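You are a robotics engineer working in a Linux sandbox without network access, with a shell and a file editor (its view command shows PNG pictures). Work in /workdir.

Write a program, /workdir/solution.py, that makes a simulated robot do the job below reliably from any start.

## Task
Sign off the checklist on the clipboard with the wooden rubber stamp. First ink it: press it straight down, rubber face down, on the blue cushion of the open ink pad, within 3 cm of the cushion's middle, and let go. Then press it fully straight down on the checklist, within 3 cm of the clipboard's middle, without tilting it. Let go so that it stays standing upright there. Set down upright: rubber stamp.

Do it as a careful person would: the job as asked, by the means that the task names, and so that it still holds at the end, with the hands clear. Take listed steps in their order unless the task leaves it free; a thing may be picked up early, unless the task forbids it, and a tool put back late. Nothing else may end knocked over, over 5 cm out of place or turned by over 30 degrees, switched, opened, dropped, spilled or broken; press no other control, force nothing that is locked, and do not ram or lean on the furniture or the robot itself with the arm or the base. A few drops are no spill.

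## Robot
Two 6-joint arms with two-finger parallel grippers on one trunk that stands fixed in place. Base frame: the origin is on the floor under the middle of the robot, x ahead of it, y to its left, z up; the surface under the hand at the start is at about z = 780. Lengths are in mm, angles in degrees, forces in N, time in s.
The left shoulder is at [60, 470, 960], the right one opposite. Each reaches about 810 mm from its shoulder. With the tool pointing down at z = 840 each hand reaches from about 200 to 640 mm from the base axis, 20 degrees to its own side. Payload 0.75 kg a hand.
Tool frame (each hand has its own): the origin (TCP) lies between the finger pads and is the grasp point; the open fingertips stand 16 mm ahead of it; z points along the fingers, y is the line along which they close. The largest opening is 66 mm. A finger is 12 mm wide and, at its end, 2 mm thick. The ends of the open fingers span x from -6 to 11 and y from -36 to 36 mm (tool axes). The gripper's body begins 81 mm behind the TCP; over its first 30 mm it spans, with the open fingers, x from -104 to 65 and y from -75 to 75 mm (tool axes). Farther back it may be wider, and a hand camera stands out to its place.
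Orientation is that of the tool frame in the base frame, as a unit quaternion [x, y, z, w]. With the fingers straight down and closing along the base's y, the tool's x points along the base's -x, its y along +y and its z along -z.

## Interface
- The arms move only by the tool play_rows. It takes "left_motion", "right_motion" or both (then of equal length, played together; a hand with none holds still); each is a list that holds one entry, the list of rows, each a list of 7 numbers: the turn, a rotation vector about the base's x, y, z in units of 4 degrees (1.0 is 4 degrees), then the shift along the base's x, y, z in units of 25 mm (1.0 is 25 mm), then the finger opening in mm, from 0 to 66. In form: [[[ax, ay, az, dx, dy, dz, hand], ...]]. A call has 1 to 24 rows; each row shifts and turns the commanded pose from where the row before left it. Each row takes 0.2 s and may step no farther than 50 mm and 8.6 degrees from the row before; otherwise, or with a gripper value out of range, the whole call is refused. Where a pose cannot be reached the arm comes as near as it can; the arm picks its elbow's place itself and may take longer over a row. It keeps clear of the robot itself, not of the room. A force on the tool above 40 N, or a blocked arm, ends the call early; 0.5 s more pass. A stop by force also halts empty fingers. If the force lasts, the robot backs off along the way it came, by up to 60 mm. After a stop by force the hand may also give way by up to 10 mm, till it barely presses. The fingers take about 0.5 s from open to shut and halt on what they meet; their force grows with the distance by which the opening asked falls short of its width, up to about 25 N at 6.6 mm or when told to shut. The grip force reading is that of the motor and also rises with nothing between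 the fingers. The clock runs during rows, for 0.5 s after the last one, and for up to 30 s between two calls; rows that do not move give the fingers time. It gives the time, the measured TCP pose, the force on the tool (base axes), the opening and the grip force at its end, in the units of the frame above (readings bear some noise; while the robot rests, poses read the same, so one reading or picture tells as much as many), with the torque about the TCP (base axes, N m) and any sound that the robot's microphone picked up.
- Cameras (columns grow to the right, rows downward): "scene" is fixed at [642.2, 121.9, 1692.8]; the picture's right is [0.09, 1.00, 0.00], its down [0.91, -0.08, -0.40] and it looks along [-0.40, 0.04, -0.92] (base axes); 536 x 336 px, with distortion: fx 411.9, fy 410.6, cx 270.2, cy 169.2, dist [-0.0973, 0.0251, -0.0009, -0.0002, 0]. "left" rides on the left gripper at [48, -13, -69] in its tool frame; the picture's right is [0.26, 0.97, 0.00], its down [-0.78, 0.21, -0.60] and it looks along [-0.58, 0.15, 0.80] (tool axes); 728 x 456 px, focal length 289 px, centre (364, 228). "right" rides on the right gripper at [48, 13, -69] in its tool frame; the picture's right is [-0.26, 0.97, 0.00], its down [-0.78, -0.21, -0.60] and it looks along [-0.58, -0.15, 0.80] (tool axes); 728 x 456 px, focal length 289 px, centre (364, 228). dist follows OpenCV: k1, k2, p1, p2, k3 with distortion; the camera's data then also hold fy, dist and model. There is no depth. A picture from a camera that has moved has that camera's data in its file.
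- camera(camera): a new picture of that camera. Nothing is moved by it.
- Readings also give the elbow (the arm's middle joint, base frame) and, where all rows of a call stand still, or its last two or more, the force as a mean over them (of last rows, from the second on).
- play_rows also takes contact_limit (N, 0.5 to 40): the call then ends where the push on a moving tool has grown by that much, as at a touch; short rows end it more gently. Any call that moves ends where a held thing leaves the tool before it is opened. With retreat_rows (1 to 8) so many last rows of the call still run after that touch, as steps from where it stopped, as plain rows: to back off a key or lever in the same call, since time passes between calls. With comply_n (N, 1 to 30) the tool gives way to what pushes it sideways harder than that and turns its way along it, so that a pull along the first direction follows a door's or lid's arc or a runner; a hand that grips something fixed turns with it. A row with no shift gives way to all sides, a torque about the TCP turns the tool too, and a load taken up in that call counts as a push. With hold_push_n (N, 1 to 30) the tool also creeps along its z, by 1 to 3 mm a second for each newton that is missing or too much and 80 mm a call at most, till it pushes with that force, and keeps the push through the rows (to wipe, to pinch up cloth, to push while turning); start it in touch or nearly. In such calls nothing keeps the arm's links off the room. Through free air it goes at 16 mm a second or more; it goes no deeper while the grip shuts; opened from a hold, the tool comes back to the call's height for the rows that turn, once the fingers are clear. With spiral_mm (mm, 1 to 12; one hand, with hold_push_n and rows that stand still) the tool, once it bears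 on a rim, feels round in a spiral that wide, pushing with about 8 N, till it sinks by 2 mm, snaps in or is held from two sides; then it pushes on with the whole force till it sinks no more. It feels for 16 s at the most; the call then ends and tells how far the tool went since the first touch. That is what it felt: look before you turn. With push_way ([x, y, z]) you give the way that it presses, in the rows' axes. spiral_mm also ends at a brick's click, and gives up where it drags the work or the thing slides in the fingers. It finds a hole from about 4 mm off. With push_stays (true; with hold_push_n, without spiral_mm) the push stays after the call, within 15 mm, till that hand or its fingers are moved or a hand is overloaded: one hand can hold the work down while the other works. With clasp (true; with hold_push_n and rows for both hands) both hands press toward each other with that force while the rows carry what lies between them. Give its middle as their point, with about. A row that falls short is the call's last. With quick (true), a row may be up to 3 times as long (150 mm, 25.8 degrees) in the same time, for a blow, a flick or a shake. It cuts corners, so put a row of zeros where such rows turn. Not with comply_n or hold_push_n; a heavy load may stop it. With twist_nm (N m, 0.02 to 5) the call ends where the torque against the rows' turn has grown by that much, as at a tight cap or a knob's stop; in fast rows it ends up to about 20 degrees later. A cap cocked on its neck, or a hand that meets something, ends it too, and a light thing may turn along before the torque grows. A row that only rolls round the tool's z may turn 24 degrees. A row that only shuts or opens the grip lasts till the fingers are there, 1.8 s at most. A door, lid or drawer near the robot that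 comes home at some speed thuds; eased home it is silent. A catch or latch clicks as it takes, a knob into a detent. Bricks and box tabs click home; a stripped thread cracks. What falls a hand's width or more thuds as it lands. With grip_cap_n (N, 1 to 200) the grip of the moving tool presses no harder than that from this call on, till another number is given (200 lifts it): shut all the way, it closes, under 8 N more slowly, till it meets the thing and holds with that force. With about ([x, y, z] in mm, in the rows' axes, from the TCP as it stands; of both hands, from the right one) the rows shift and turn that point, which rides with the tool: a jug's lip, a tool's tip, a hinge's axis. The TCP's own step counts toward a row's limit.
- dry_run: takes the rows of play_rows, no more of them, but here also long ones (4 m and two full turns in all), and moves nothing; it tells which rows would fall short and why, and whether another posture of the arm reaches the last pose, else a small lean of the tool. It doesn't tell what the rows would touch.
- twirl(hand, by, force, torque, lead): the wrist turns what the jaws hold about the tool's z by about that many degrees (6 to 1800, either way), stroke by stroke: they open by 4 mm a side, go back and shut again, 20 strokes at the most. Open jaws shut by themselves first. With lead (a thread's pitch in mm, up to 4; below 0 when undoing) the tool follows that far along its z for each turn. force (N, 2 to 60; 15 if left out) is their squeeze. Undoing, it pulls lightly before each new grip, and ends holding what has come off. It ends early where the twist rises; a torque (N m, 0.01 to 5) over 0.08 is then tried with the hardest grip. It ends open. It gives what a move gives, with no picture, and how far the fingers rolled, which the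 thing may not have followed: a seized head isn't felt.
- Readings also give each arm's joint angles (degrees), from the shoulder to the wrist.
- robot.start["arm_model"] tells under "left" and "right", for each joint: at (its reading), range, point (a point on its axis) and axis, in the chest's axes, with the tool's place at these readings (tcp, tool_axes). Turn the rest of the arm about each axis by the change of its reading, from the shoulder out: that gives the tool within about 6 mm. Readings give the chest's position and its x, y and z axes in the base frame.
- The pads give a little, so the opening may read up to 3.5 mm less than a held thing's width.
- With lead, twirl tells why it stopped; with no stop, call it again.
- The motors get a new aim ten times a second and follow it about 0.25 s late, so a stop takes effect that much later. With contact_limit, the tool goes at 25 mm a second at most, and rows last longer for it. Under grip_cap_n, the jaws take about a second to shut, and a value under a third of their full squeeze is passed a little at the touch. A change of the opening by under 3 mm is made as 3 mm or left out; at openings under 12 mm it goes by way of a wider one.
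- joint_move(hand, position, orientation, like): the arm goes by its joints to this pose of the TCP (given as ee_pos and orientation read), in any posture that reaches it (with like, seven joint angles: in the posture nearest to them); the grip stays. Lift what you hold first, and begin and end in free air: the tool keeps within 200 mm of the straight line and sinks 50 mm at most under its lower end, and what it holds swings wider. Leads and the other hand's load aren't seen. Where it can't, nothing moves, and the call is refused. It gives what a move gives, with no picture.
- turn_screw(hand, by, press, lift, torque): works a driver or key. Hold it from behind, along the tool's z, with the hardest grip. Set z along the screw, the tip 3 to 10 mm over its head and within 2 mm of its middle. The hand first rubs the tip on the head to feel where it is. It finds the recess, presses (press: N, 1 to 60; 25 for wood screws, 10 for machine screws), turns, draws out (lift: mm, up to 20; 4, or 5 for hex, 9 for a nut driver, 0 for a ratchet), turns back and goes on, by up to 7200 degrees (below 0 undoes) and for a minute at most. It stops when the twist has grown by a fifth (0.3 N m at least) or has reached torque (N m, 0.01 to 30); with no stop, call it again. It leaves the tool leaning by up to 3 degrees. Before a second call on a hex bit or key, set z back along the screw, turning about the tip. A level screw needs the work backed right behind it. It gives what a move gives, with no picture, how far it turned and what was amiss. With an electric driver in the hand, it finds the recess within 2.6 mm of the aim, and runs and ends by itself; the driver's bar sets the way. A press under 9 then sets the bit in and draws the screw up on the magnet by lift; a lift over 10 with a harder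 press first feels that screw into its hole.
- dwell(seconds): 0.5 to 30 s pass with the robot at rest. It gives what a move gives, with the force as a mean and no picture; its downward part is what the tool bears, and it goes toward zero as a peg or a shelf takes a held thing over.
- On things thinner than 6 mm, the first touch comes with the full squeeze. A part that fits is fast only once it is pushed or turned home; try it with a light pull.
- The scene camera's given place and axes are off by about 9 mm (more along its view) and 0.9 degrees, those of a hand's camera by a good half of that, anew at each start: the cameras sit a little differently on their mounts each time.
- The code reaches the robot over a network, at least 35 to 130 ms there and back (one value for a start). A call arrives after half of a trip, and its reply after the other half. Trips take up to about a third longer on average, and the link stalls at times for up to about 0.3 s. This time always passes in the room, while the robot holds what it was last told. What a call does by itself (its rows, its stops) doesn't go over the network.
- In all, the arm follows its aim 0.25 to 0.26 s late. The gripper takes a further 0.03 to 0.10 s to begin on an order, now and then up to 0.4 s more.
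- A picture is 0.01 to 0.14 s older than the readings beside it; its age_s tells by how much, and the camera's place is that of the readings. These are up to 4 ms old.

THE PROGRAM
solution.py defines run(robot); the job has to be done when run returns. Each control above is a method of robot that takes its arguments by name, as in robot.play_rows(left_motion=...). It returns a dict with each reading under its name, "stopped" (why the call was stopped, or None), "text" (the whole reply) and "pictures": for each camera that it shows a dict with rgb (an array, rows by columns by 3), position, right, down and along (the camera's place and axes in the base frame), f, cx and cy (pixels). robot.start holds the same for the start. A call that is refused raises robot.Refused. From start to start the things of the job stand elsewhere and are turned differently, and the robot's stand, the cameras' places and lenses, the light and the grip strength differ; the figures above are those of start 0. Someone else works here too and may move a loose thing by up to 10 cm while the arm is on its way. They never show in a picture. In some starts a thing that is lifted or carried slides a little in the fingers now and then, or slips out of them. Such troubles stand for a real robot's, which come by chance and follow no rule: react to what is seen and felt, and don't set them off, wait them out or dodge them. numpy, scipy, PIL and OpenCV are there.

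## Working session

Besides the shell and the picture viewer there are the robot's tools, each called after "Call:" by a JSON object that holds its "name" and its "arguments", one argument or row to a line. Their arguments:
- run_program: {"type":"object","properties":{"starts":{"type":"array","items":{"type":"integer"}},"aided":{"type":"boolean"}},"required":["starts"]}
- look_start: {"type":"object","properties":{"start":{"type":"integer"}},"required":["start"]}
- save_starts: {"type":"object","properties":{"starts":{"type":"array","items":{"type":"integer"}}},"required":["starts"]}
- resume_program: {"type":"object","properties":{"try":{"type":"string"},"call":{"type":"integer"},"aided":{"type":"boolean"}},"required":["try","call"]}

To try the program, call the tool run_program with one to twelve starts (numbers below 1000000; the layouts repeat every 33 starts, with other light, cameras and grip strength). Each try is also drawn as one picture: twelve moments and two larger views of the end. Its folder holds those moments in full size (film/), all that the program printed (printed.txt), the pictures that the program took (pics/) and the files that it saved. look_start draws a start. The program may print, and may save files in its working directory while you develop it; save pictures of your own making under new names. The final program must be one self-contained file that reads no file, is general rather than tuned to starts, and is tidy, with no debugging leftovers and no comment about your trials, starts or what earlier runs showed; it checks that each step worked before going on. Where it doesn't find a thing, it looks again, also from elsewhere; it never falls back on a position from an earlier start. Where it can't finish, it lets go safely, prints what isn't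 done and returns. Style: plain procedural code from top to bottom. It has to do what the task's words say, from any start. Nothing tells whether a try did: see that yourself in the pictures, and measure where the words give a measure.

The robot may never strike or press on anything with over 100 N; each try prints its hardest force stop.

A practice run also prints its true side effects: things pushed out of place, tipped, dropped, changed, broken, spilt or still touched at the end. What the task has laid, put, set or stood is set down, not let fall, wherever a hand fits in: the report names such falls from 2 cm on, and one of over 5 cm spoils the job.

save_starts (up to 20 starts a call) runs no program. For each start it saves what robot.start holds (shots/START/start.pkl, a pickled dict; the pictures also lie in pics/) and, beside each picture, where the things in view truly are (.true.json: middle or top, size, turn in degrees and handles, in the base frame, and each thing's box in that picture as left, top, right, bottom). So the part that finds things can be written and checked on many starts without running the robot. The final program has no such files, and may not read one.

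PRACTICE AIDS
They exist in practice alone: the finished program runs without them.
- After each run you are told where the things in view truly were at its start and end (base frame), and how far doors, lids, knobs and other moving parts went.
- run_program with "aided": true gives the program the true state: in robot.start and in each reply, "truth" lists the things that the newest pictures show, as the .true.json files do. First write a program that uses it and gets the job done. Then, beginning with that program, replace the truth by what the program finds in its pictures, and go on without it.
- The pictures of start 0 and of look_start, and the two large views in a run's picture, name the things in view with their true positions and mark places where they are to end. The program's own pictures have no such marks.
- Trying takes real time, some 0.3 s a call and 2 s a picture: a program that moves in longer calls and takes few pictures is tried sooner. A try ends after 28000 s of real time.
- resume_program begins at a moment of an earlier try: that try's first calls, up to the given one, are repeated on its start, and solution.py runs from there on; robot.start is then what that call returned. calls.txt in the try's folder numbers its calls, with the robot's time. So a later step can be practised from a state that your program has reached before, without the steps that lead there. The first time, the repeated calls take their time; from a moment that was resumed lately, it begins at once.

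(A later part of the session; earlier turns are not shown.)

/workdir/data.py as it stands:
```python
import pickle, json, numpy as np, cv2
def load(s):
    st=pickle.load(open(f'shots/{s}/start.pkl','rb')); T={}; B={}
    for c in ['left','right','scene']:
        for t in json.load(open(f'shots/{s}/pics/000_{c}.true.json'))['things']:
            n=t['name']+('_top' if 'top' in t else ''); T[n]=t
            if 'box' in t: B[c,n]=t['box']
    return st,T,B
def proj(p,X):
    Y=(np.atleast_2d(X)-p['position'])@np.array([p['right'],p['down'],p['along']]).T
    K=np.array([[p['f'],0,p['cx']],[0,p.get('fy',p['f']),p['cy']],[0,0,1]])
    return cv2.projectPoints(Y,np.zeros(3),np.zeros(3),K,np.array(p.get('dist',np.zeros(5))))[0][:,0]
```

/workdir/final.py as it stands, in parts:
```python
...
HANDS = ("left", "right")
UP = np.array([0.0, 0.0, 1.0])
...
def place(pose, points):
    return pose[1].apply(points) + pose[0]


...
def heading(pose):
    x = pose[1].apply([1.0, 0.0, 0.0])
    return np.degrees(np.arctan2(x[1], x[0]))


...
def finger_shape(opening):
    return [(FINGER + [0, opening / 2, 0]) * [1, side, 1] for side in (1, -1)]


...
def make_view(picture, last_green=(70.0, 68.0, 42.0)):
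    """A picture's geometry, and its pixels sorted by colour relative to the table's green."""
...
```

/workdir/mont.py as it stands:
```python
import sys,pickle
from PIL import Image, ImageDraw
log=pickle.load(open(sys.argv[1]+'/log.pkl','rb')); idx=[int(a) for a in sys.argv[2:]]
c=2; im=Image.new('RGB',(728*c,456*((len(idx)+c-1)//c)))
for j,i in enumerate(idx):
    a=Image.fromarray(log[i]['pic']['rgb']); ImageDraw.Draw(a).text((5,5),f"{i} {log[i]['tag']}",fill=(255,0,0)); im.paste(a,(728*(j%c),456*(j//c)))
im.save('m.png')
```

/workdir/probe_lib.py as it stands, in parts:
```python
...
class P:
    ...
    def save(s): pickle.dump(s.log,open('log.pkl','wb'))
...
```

View /workdir/runs/008_start6/film.png

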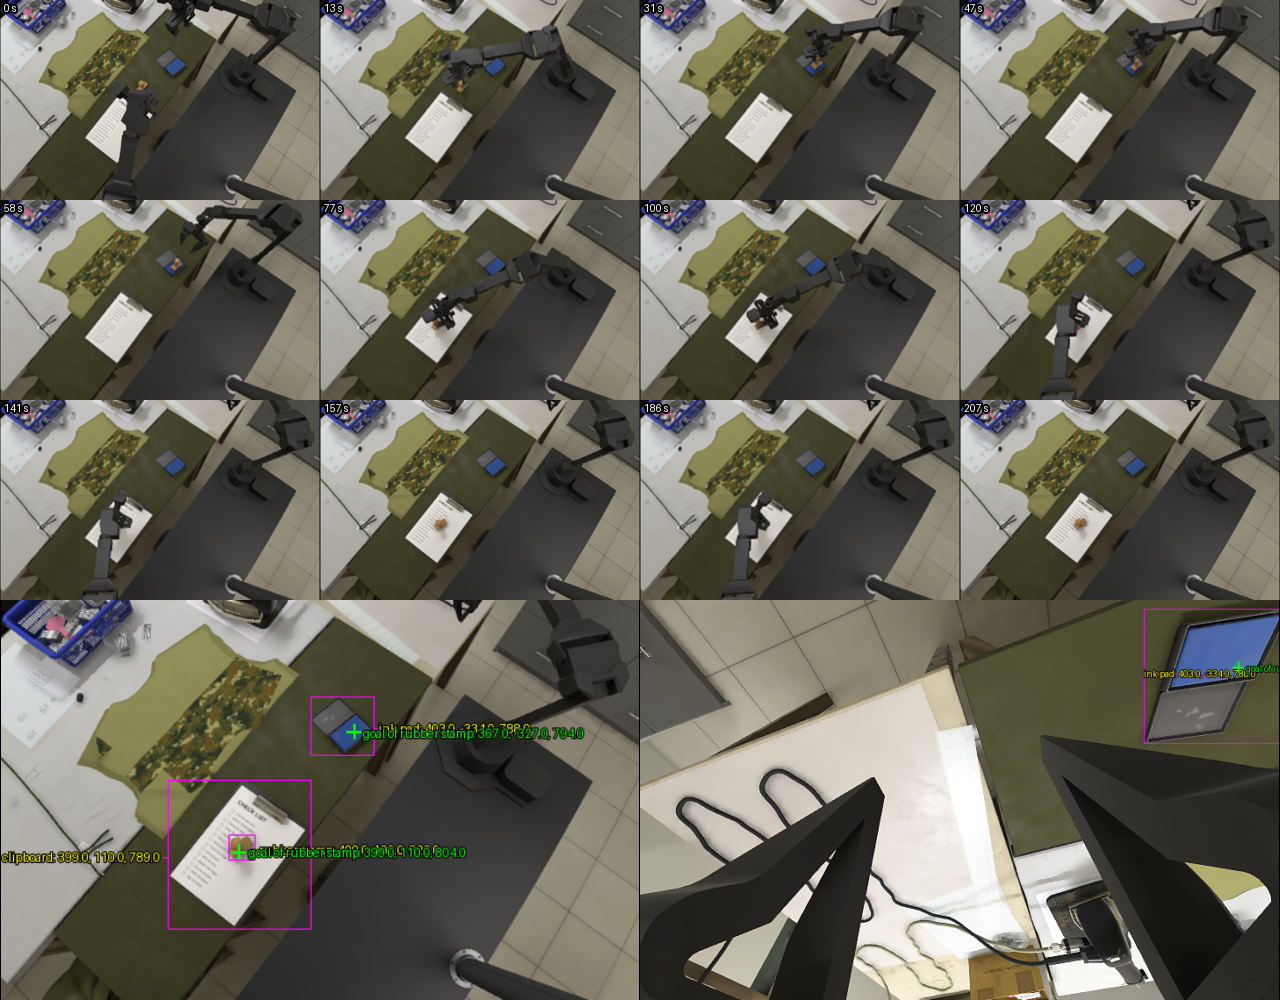

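```bash
cd /workdir && python mont.py runs/008_start6 4 6 7 13 14 20; awk '$1>29 && $1<48 || $1>75 && $1<105' runs/008_start6/moves.txt | cut -c1-130
```

```text
29.7 right 1 [0.1 0.3 2.9] [366.9, -327.8, 878.1] [13.5, 4.5, -2.2] 26.9 [23.1, 6.4, 0.0, 119.1, 3.7, 54.3, 44.4] 
30.9 right 2 [ 0.  0. -4.] [366.7, -327.9, 876.8] [11.3, 5.2, -2.0] 26.9 [23.1, 6.3, 0.0, 119.5, 3.7, 53.6, 44.4] 
31.8 right 2 [ 0.1  0.  -4. ] [368.0, -327.3, 875.7] [7.7, 2.8, 1.9] 26.9 [23.2, 6.3, 0.0, 119.7, 3.7, 52.7, 44.4] 
32.8 right 2 [-0.6 -0.2 -4. ] [366.8, -327.8, 873.0] [6.7, 3.1, 2.9] 26.9 [23.2, 6.3, 0.0, 120.4, 3.7, 51.9, 44.4] 
33.7 right 2 [ 0.1  0.  -4. ] [366.2, -328.0, 871.1] [4.8, 0.4, 2.9] 26.9 [23.2, 6.3, 0.0, 120.8, 3.7, 51.2, 44.4] 
34.7 right 2 [ 0.3  0.1 -4. ] [367.3, -327.0, 869.1] [2.3, 1.3, 6.6] 26.9 [23.3, 6.5, 0.0, 121.0, 3.7, 50.3, 44.4] 
35.6 right 2 [-0.2 -0.4 -4. ] [368.1, -326.8, 865.6] [1.0, 0.5, 5.9] 26.9 [23.3, 7.1, 0.0, 121.1, 3.7, 49.7, 44.4] 
36.6 right 2 [-0.6 -0.5 -4. ] [367.4, -327.0, 862.2] [2.2, 0.9, 6.1] 26.9 [23.3, 7.4, 0.0, 121.5, 3.7, 49.0, 44.4] 
37.5 right 2 [-0.2 -0.4 -4. ] [367.7, -327.0, 858.5] [2.3, -0.1, 6.8] 26.9 [23.3, 7.9, 0.0, 121.7, 3.7, 48.3, 44.3] 
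38.5 right 2 [-0.4 -0.4 -4. ] [366.4, -327.4, 853.8] [1.4, 1.5, 5.6] 26.9 [23.3, 8.3, 0.0, 122.2, 3.8, 47.3, 44.2] 
39.4 right 2 [ 0.2 -0.2 -4. ] [367.2, -327.1, 852.2] [3.8, 2.2, 12.2] 26.9 [23.3, 8.5, 0.0, 122.4, 3.9, 46.7, 44.0] 
40.4 right 2 [-0.2 -0.4 -4. ] [368.2, -325.8, 850.4] [2.5, 3.9, 15.3] 26.7 [23.3, 8.6, 0.0, 122.7, 4.3, 45.6, 43.9] 
41.3 right 2 [-0.7 -1.  -4. ] [368.8, -325.4, 848.9] [3.6, 2.3, 21.4] 26.5 [23.3, 8.7, 0.0, 122.9, 4.4, 45.0, 43.7] 
42.3 right 2 [-0.9 -1.2 -4. ] [369.2, -325.5, 847.8] [-0.3, 3.1, 23.5] 26.0 [23.3, 8.8, 0.0, 123.3, 4.4, 44.1, 43.3] 
43.2 right 2 [0. 0. 0.] [369.3, -325.5, 847.7] [-0.5, 4.2, 23.0] 26.0 [23.3, 8.8, 0.0, 123.3, 4.5, 44.0, 43.3] 
44.6 right 4 [ 0.  0. 10.] [366.4, -327.2, 847.3] [0.9, 0.8, 3.9] 26.0 [23.2, 8.7, 0.0, 123.3, 4.4, 45.0, 43.5] 
45.7 right 2 [0. 0. 0.] [365.8, -329.1, 847.1] [-0.2, 0.4, 3.9] 66.0 [23.0, 8.8, 0.0, 123.3, 4.3, 45.3, 43.4] 
47.5 right 6 [ 0.  0. 50.] [359.9, -331.4, 884.6] [-0.7, -0.4, -9.6] 66.0 [22.9, 4.4, 0.0, 120.3, 3.7, 55.1, 44.0] 
75.8 right 1 [ 0.2 -1.   6. ] [395.8, 118.1, 865.4] [10.9, 15.6, -7.7] 26.9 [56.7, 49.2, 0.0, 59.4, 22.4, 33.4, -33.7] 
77.0 right 2 [ 0.  0. -4.] [395.2, 117.7, 865.0] [13.7, 19.6, -5.4] 26.9 [56.7, 49.1, 0.0, 59.6, 22.4, 33.4, -33.7] 
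77.9 right 2 [ 0.3  0.2 -4. ] [395.2, 118.0, 864.8] [13.2, 18.1, -2.6] 26.9 [56.7, 49.1, 0.0, 59.8, 22.8, 33.0, -34.0] 
78.8 right 2 [ 0.3  0.  -4. ] [395.0, 117.4, 861.7] [12.3, 18.5, -3.0] 26.9 [56.7, 49.1, 0.0, 60.6, 23.3, 32.0, -34.7] 
79.8 right 2 [ 0.4  0.3 -4. ] [395.1, 117.9, 862.1] [4.0, 6.5, 0.0] 26.9 [56.7, 49.1, 0.0, 60.7, 23.6, 31.7, -35.2] 
80.7 right 2 [ 0.4  0.1 -4. ] [395.9, 118.9, 863.1] [5.8, 7.9, -1.1] 26.9 [56.7, 49.1, 0.0, 60.7, 23.8, 31.3, -35.4] 
81.7 right 2 [-0.  -0.4 -4. ] [395.8, 119.0, 862.3] [7.9, 10.9, 1.6] 26.9 [56.7, 49.1, 0.0, 60.9, 24.3, 30.9, -36.0] 
82.6 right 2 [ 0.  -0.5 -4. ] [395.3, 118.1, 859.6] [6.0, 10.2, 0.9] 26.9 [56.8, 49.1, 0.0, 61.5, 24.8, 30.2, -36.4] 
83.6 right 2 [ 0.2  0.  -4. ] [395.6, 118.6, 859.6] [5.4, 7.8, 2.6] 26.9 [56.8, 49.1, 0.0, 61.7, 25.2, 29.8, -36.9] 
84.5 right 2 [ 0.1 -0.2 -4. ] [395.3, 118.8, 858.6] [-1.6, -1.8, 3.1] 26.9 [56.7, 49.1, 0.0, 61.9, 25.5, 29.5, -37.5] 
85.5 right 2 [ 0.2 -0.4 -4. ] [396.9, 119.0, 858.3] [1.3, 2.3, 5.0] 26.9 [56.6, 49.2, 0.0, 62.0, 26.2, 29.1, -38.2] 
86.4 right 2 [-0.5 -0.5 -4. ] [396.7, 118.4, 855.0] [2.3, 3.4, 4.9] 26.9 [56.6, 49.3, 0.0, 62.5, 26.8, 28.4, -38.9] 
87.4 right 2 [-0.4 -0.2 -4. ] [396.8, 118.5, 850.5] [2.8, 2.4, 5.0] 26.9 [56.6, 49.8, 0.0, 62.5, 27.0, 28.0, -39.2] 
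88.3 right 2 [-0.5 -0.2 -4. ] [397.0, 118.4, 849.1] [3.3, 3.7, 6.4] 26.9 [56.6, 49.8, 0.0, 62.9, 27.7, 27.4, -39.7] 
89.3 right 2 [-0.6 -0.2 -4. ] [397.5, 119.2, 848.2] [6.1, 7.9, 6.9] 26.9 [56.6, 49.8, 0.0, 63.2, 28.6, 26.4, -40.3] 
90.2 right 2 [-0.9 -0.5 -4. ] [397.6, 119.7, 848.0] [3.1, 5.1, 9.9] 26.9 [56.6, 49.9, 0.0, 63.4, 29.1, 26.0, -40.7] 
91.2 right 2 [-0.9 -0.8 -4. ] [398.0, 120.4, 847.8] [7.9, 9.2, 9.2] 26.9 [56.7, 49.9, 0.0, 63.7, 29.7, 25.2, -41.3] 
92.1 right 2 [-1.1 -1.2 -4. ] [398.2, 120.8, 847.4] [10.1, 13.5, 10.9] 26.9 [56.7, 49.9, 0.0, 64.1, 30.7, 24.4, -42.1] 
93.1 right 2 [-1.2 -1.4 -4. ] [398.0, 120.7, 847.3] [12.5, 15.4, 11.3] 26.9 [56.7, 49.7, 0.0, 64.7, 31.8, 23.6, -43.3] 
94.0 right 2 [-1.1 -1.3 -4. ] [397.5, 119.8, 847.4] [12.6, 15.9, 11.4] 26.9 [56.7, 49.4, 0.0, 65.5, 32.7, 22.8, -44.1] 
95.0 right 2 [-0.9 -0.9 -4. ] [397.1, 119.8, 847.3] [12.1, 16.2, 13.6] 26.9 [56.7, 49.2, 0.0, 66.1, 33.7, 21.9, -45.4] 
95.9 right 2 [-0.6 -0.9 -4. ] [397.1, 120.0, 847.1] [9.1, 9.6, 16.0] 26.9 [56.8, 49.2, 0.0, 66.3, 34.2, 21.6, -45.8] 
96.8 right 2 [-0.6 -1.  -4. ] [397.3, 119.6, 845.2] [9.8, 9.4, 17.7] 26.9 [56.7, 49.2, 0.0, 66.8, 35.4, 21.0, -47.3] 
97.8 right 2 [-0.8 -0.8 -4. ] [397.4, 119.6, 845.2] [9.1, 9.5, 19.2] 26.9 [56.7, 49.2, 0.0, 67.0, 36.1, 20.6, -48.1] 
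98.7 right 2 [0. 0. 0.] [397.4, 119.6, 845.2] [7.8, 8.6, 19.3] 26.9 [56.7, 49.2, 0.0, 67.0, 36.2, 20.5, -48.2] 
100.1 right 4 [ 0.   0.  38.7] [392.2, 111.4, 845.0] [9.0, 12.6, 1.4] 26.7 [56.8, 48.1, 0.0, 67.5, 30.6, 23.8, -43.0] 
101.2 right 2 [0. 0. 0.] [389.0, 108.1, 838.5] [2.7, 3.0, -0.3] 65.8 [56.8, 48.1, 0.0, 68.3, 29.9, 24.0, -42.3] 
103.0 right 6 [ 0.  0. 50.] [386.7, 105.1, 861.9] [0.1, -0.6, -8.6] 65.8 [56.9, 45.9, 0.0, 66.5, 24.0, 29.7, -35.6] 
104.1 right 3 [ 2.3  3.  26.6] [387.9, 109.8, 888.3] [3.3, 5.6, -6.9] 65.8 [56.9, 44.0, 0.0, 65.8, 24.4, 30.3, -35.8] 
```

View /workdir/m.png

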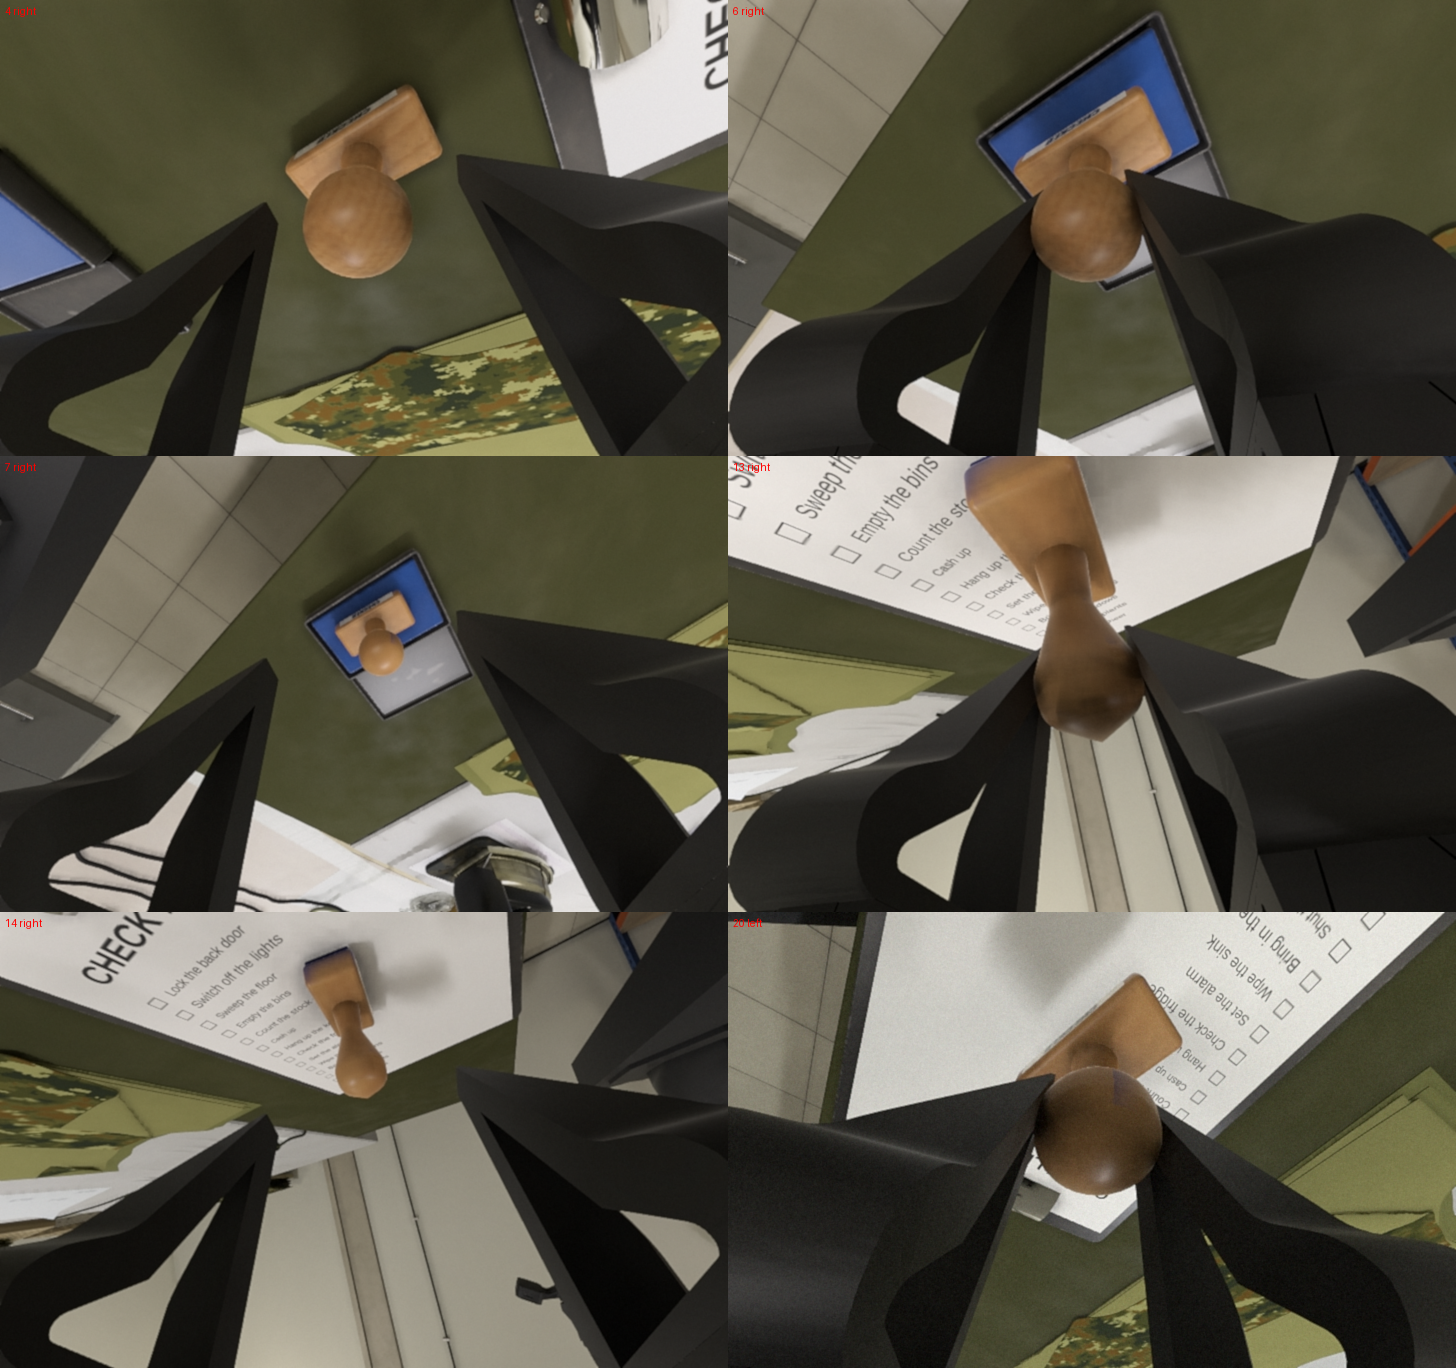

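```bash
cd /workdir && cat > t.py <<'E'
import pickle,numpy as np
from PIL import Image
log=pickle.load(open('runs/008_start6/log.pkl','rb'))
ims=[]
for i,(x,y) in ((2,(380,130)),(3,(370,150)),(5,(360,150)),(9,(350,100)),(10,(340,110)),(26,(370,110)),(20,(370,110)),(22,(370,110))):
    a=Image.fromarray(np.clip(log[i]['pic']['rgb']*1.25,0,255).astype(np.uint8)).crop((x-120,y-110,x+120,y+130)).resize((380,380),Image.LANCZOS); ims.append(np.array(a))
Image.fromarray(np.vstack([np.hstack(ims[:4]),np.hstack(ims[4:])])).save('m.png')
from data import load
S={'L':np.array([60,470]),'R':np.array([60,-470])}
rows=[]
for s in range(33):
    st,T,B=load(s)
    c=np.array(T['ink pad_top']['top'][:2]); p=np.array(T['clipboard']['centre'][:2]); 
    d={h:(np.linalg.norm(c-S[h]),np.linalg.norm(p-S[h])) for h in S}
    h=min(d,key=lambda h:max(d[h])); rows.append((max(d[h]),s,h,c,p,np.round(d['L']),np.round(d['R'])))
for r in sorted(rows,key=lambda r:r[0]): print(round(r[0]),*r[1:])
E
python t.py
```

```text
576 23 L [436.  34.] [500. 372.] [576. 451.] [629. 950.]
578 31 L [440.  34.] [424. 412.] [578. 369.] [631. 954.]
601 9 L [429.  -4.] [416. 428.] [601. 358.] [594. 966.]
602 12 R [ 486. -488.] [377.  42.] [1048.  533.] [426. 602.]
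611 18 L [308. -88.] [359. 313.] [611. 338.] [455. 838.]
612 17 L [449.  -3.] [363. 299.] [612. 348.] [608. 827.]
617 10 L [461.   1.] [445. 444.] [617. 386.] [619. 992.]
619 14 R [ 508. -252.] [412.  39.] [850. 556.] [498. 619.]
629 16 L [417. -48.] [383. 459.] [629. 323.] [553. 984.]
640 28 L [430. -52.] [463. 415.] [640. 407.] [558. 972.]
651 0 L [403. -83.] [367. 343.] [651. 332.] [517. 869.]
651 27 L [430. -66.] [412. 208.] [651. 439.] [548. 764.]
660 13 R [ 395. -272.] [394.  99.] [814. 499.] [389. 660.]
671 25 R [ 437. -394.] [469.  62.] [943. 578.] [385. 671.]
672 6 R [ 367. -327.] [399. 110.] [854. 494.] [339. 672.]
672 24 L [ 369. -127.] [482. 423.] [672. 425.] [462. 988.]
675 8 L [ 421. -100.] [438. 432.] [675. 380.] [517. 978.]
700 4 L [ 364. -161.] [430. 150.] [700. 489.] [433. 722.]
706 3 R [ 456. -430.] [453. 116.] [983. 529.] [398. 706.]
706 19 L [528. -59.] [506. 383.] [706. 454.] [623. 963.]
712 22 R [ 535. -251.] [444. 130.] [863. 513.] [523. 712.]
716 32 L [ 485. -106.] [450. 312.] [716. 421.] [560. 874.]
723 26 R [ 415. -227.] [364. 186.] [782. 416.] [430. 723.]
728 2 R [ 358. -370.] [426. 159.] [891. 480.] [314. 728.]
734 21 L [ 469. -139.] [381. 236.] [734. 397.] [526. 776.]
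734 11 L [ 367. -197.] [385. 281.] [734. 376.] [411. 818.]
740 5 R [ 319. -354.] [397. 189.] [864. 439.] [284. 740.]
746 7 L [ 468. -154.] [425. 212.] [746. 447.] [516. 774.]
753 29 R [ 412. -303.] [390. 207.] [849. 422.] [390. 753.]
761 30 R [ 416. -361.] [428. 196.] [904. 459.] [372. 761.]
765 1 R [ 551. -341.] [472. 175.] [948. 507.] [508. 765.]
766 20 L [ 475. -174.] [421. 351.] [766. 380.] [510. 897.]
774 15 L [ 425. -212.] [378. 257.] [774. 383.] [447. 794.]
```

View /workdir/m.png

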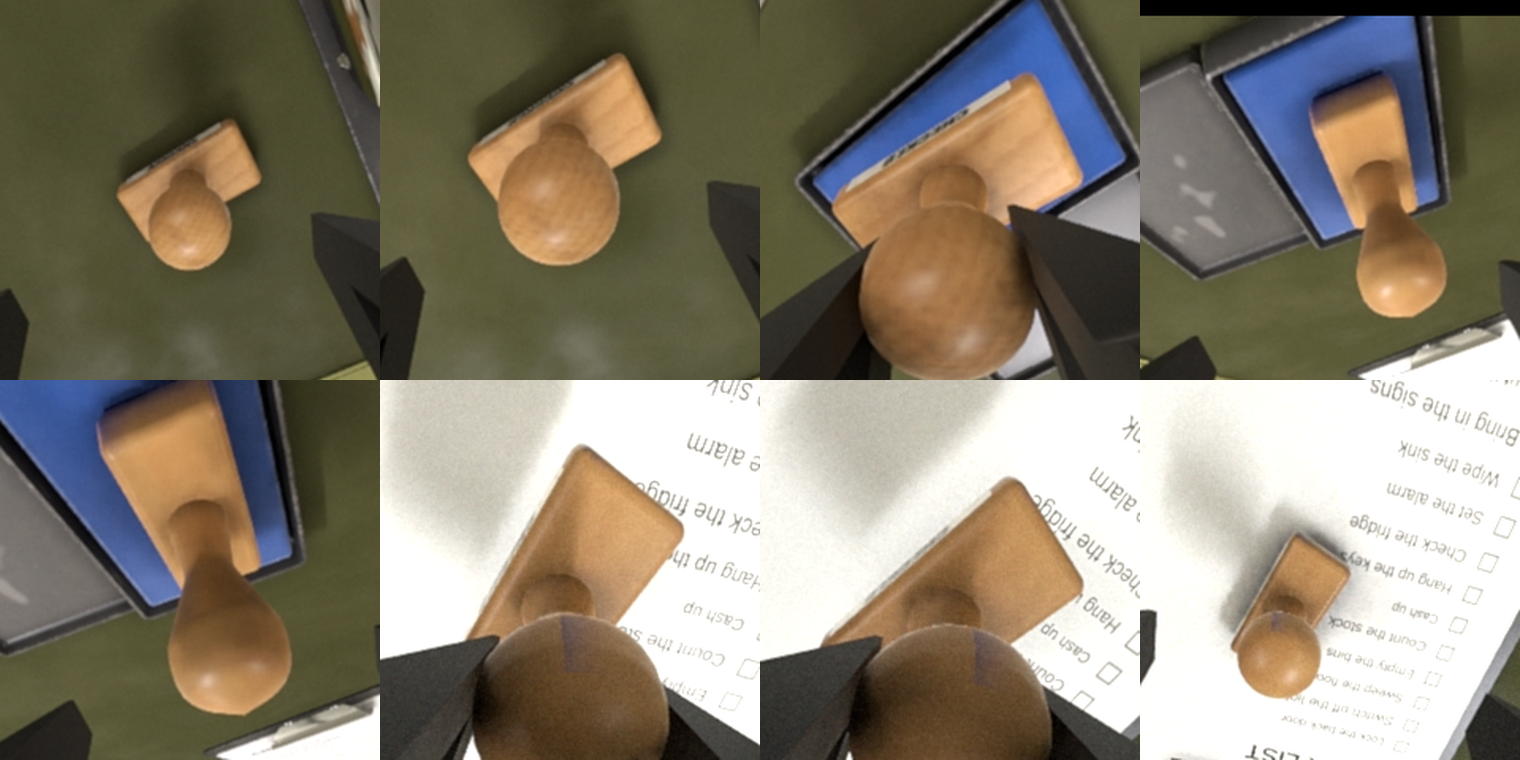

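```bash
cd /workdir && cat > dv.py <<'E'
import pickle,sys,numpy as np,cv2
from final import *
from PIL import Image
def L(run): return pickle.load(open(f'runs/{run}/log.pkl','rb'))
def mkview(e):
    cam=e['tag']; view=make_view(e['pic'])
    if cam in HANDS:
        mount=e['mount'][cam]
        rot = Rot.from_matrix(view["axes"].T @ mount["axes"])
        view["tool"] = (view["eye"] - rot.apply(mount["given"]), rot)
        view["eye"] = view["eye"] + rot.apply(mount["error"])
        view["covers"] = [place(view["tool"], part) for part in finger_shape(e["read"][cam + "_opening"])]
    return view
def proj(view,P):
    seen=(np.atleast_2d(P)-view['eye'])@view['axes'].T
    return cv2.projectPoints(seen,np.zeros(3),np.zeros(3),view['lens'],view['dist'])[0][:,0]
def masks(v):
    im=np.zeros(v['table'].shape+(3,),np.uint8)
    for k,c in (('table',(0,110,0)),('dark',(60,60,60)),('checklist',(255,255,255)),('cushion',(0,80,255)),('stamp',(255,150,0))): im[v[k]]=c
    return im
def grid(ims,c=2):
    ims=[cv2.resize(i,(728,456)) if i.shape[1]!=728 else i for i in ims]
    while len(ims)%c: ims.append(ims[0]*0)
    Image.fromarray(np.vstack([np.hstack(ims[i:i+c]) for i in range(0,len(ims),c)])).save('m.png')
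def f(p): return 'None' if p is None else f"{np.round(p[0],1).tolist()} z{np.round(np.degrees(p[1].apply(UP)[:2]),1).tolist()} yaw {heading(p):.0f}"
E
python - <<'E'
from dv import *
log=L('008_start6')
print(log[0]['truth'])
ims=[]
for i in (7,13,14,20):
    v=mkview(log[i]); print(i,v['green']); ims.append(masks(v))
grid(ims)
E
```

```text
{'rubber stamp': {'name': 'rubber stamp', 'centre': [436.0, -122.0, 819.0], 'size': [62.0, 32.0, 78.0], 'yaw': -90.0, 'tilt': 0, 'foot_top_z': [780.0, 858.0], 'handles': [[436.0, -122.0, 841.0]]}, 'ink pad_top': {'name': 'ink pad', 'top': [367.0, -327.0, 794.0], 'size': [96.0, 58.0], 'yaw': -101.0}, 'clipboard': {'name': 'clipboard', 'centre': [399.0, 110.0, 789.0], 'size': [228.0, 320.0, 18.0], 'yaw': -178.0, 'tilt': 0, 'foot_top_z': [780.0, 798.0]}, 'ink pad': {'name': 'ink pad', 'centre': [403.0, -334.0, 788.0], 'size': [110.0, 144.0, 16.0], 'yaw': -101.0, 'tilt': 0, 'foot_top_z': [780.0, 796.0]}}
7 [74.19159  73.21212  46.839836]
13 [68.39126  67.23816  44.060944]
14 [60.77124  59.67572  37.826736]
20 [68.13155  68.63031  44.929256]
```

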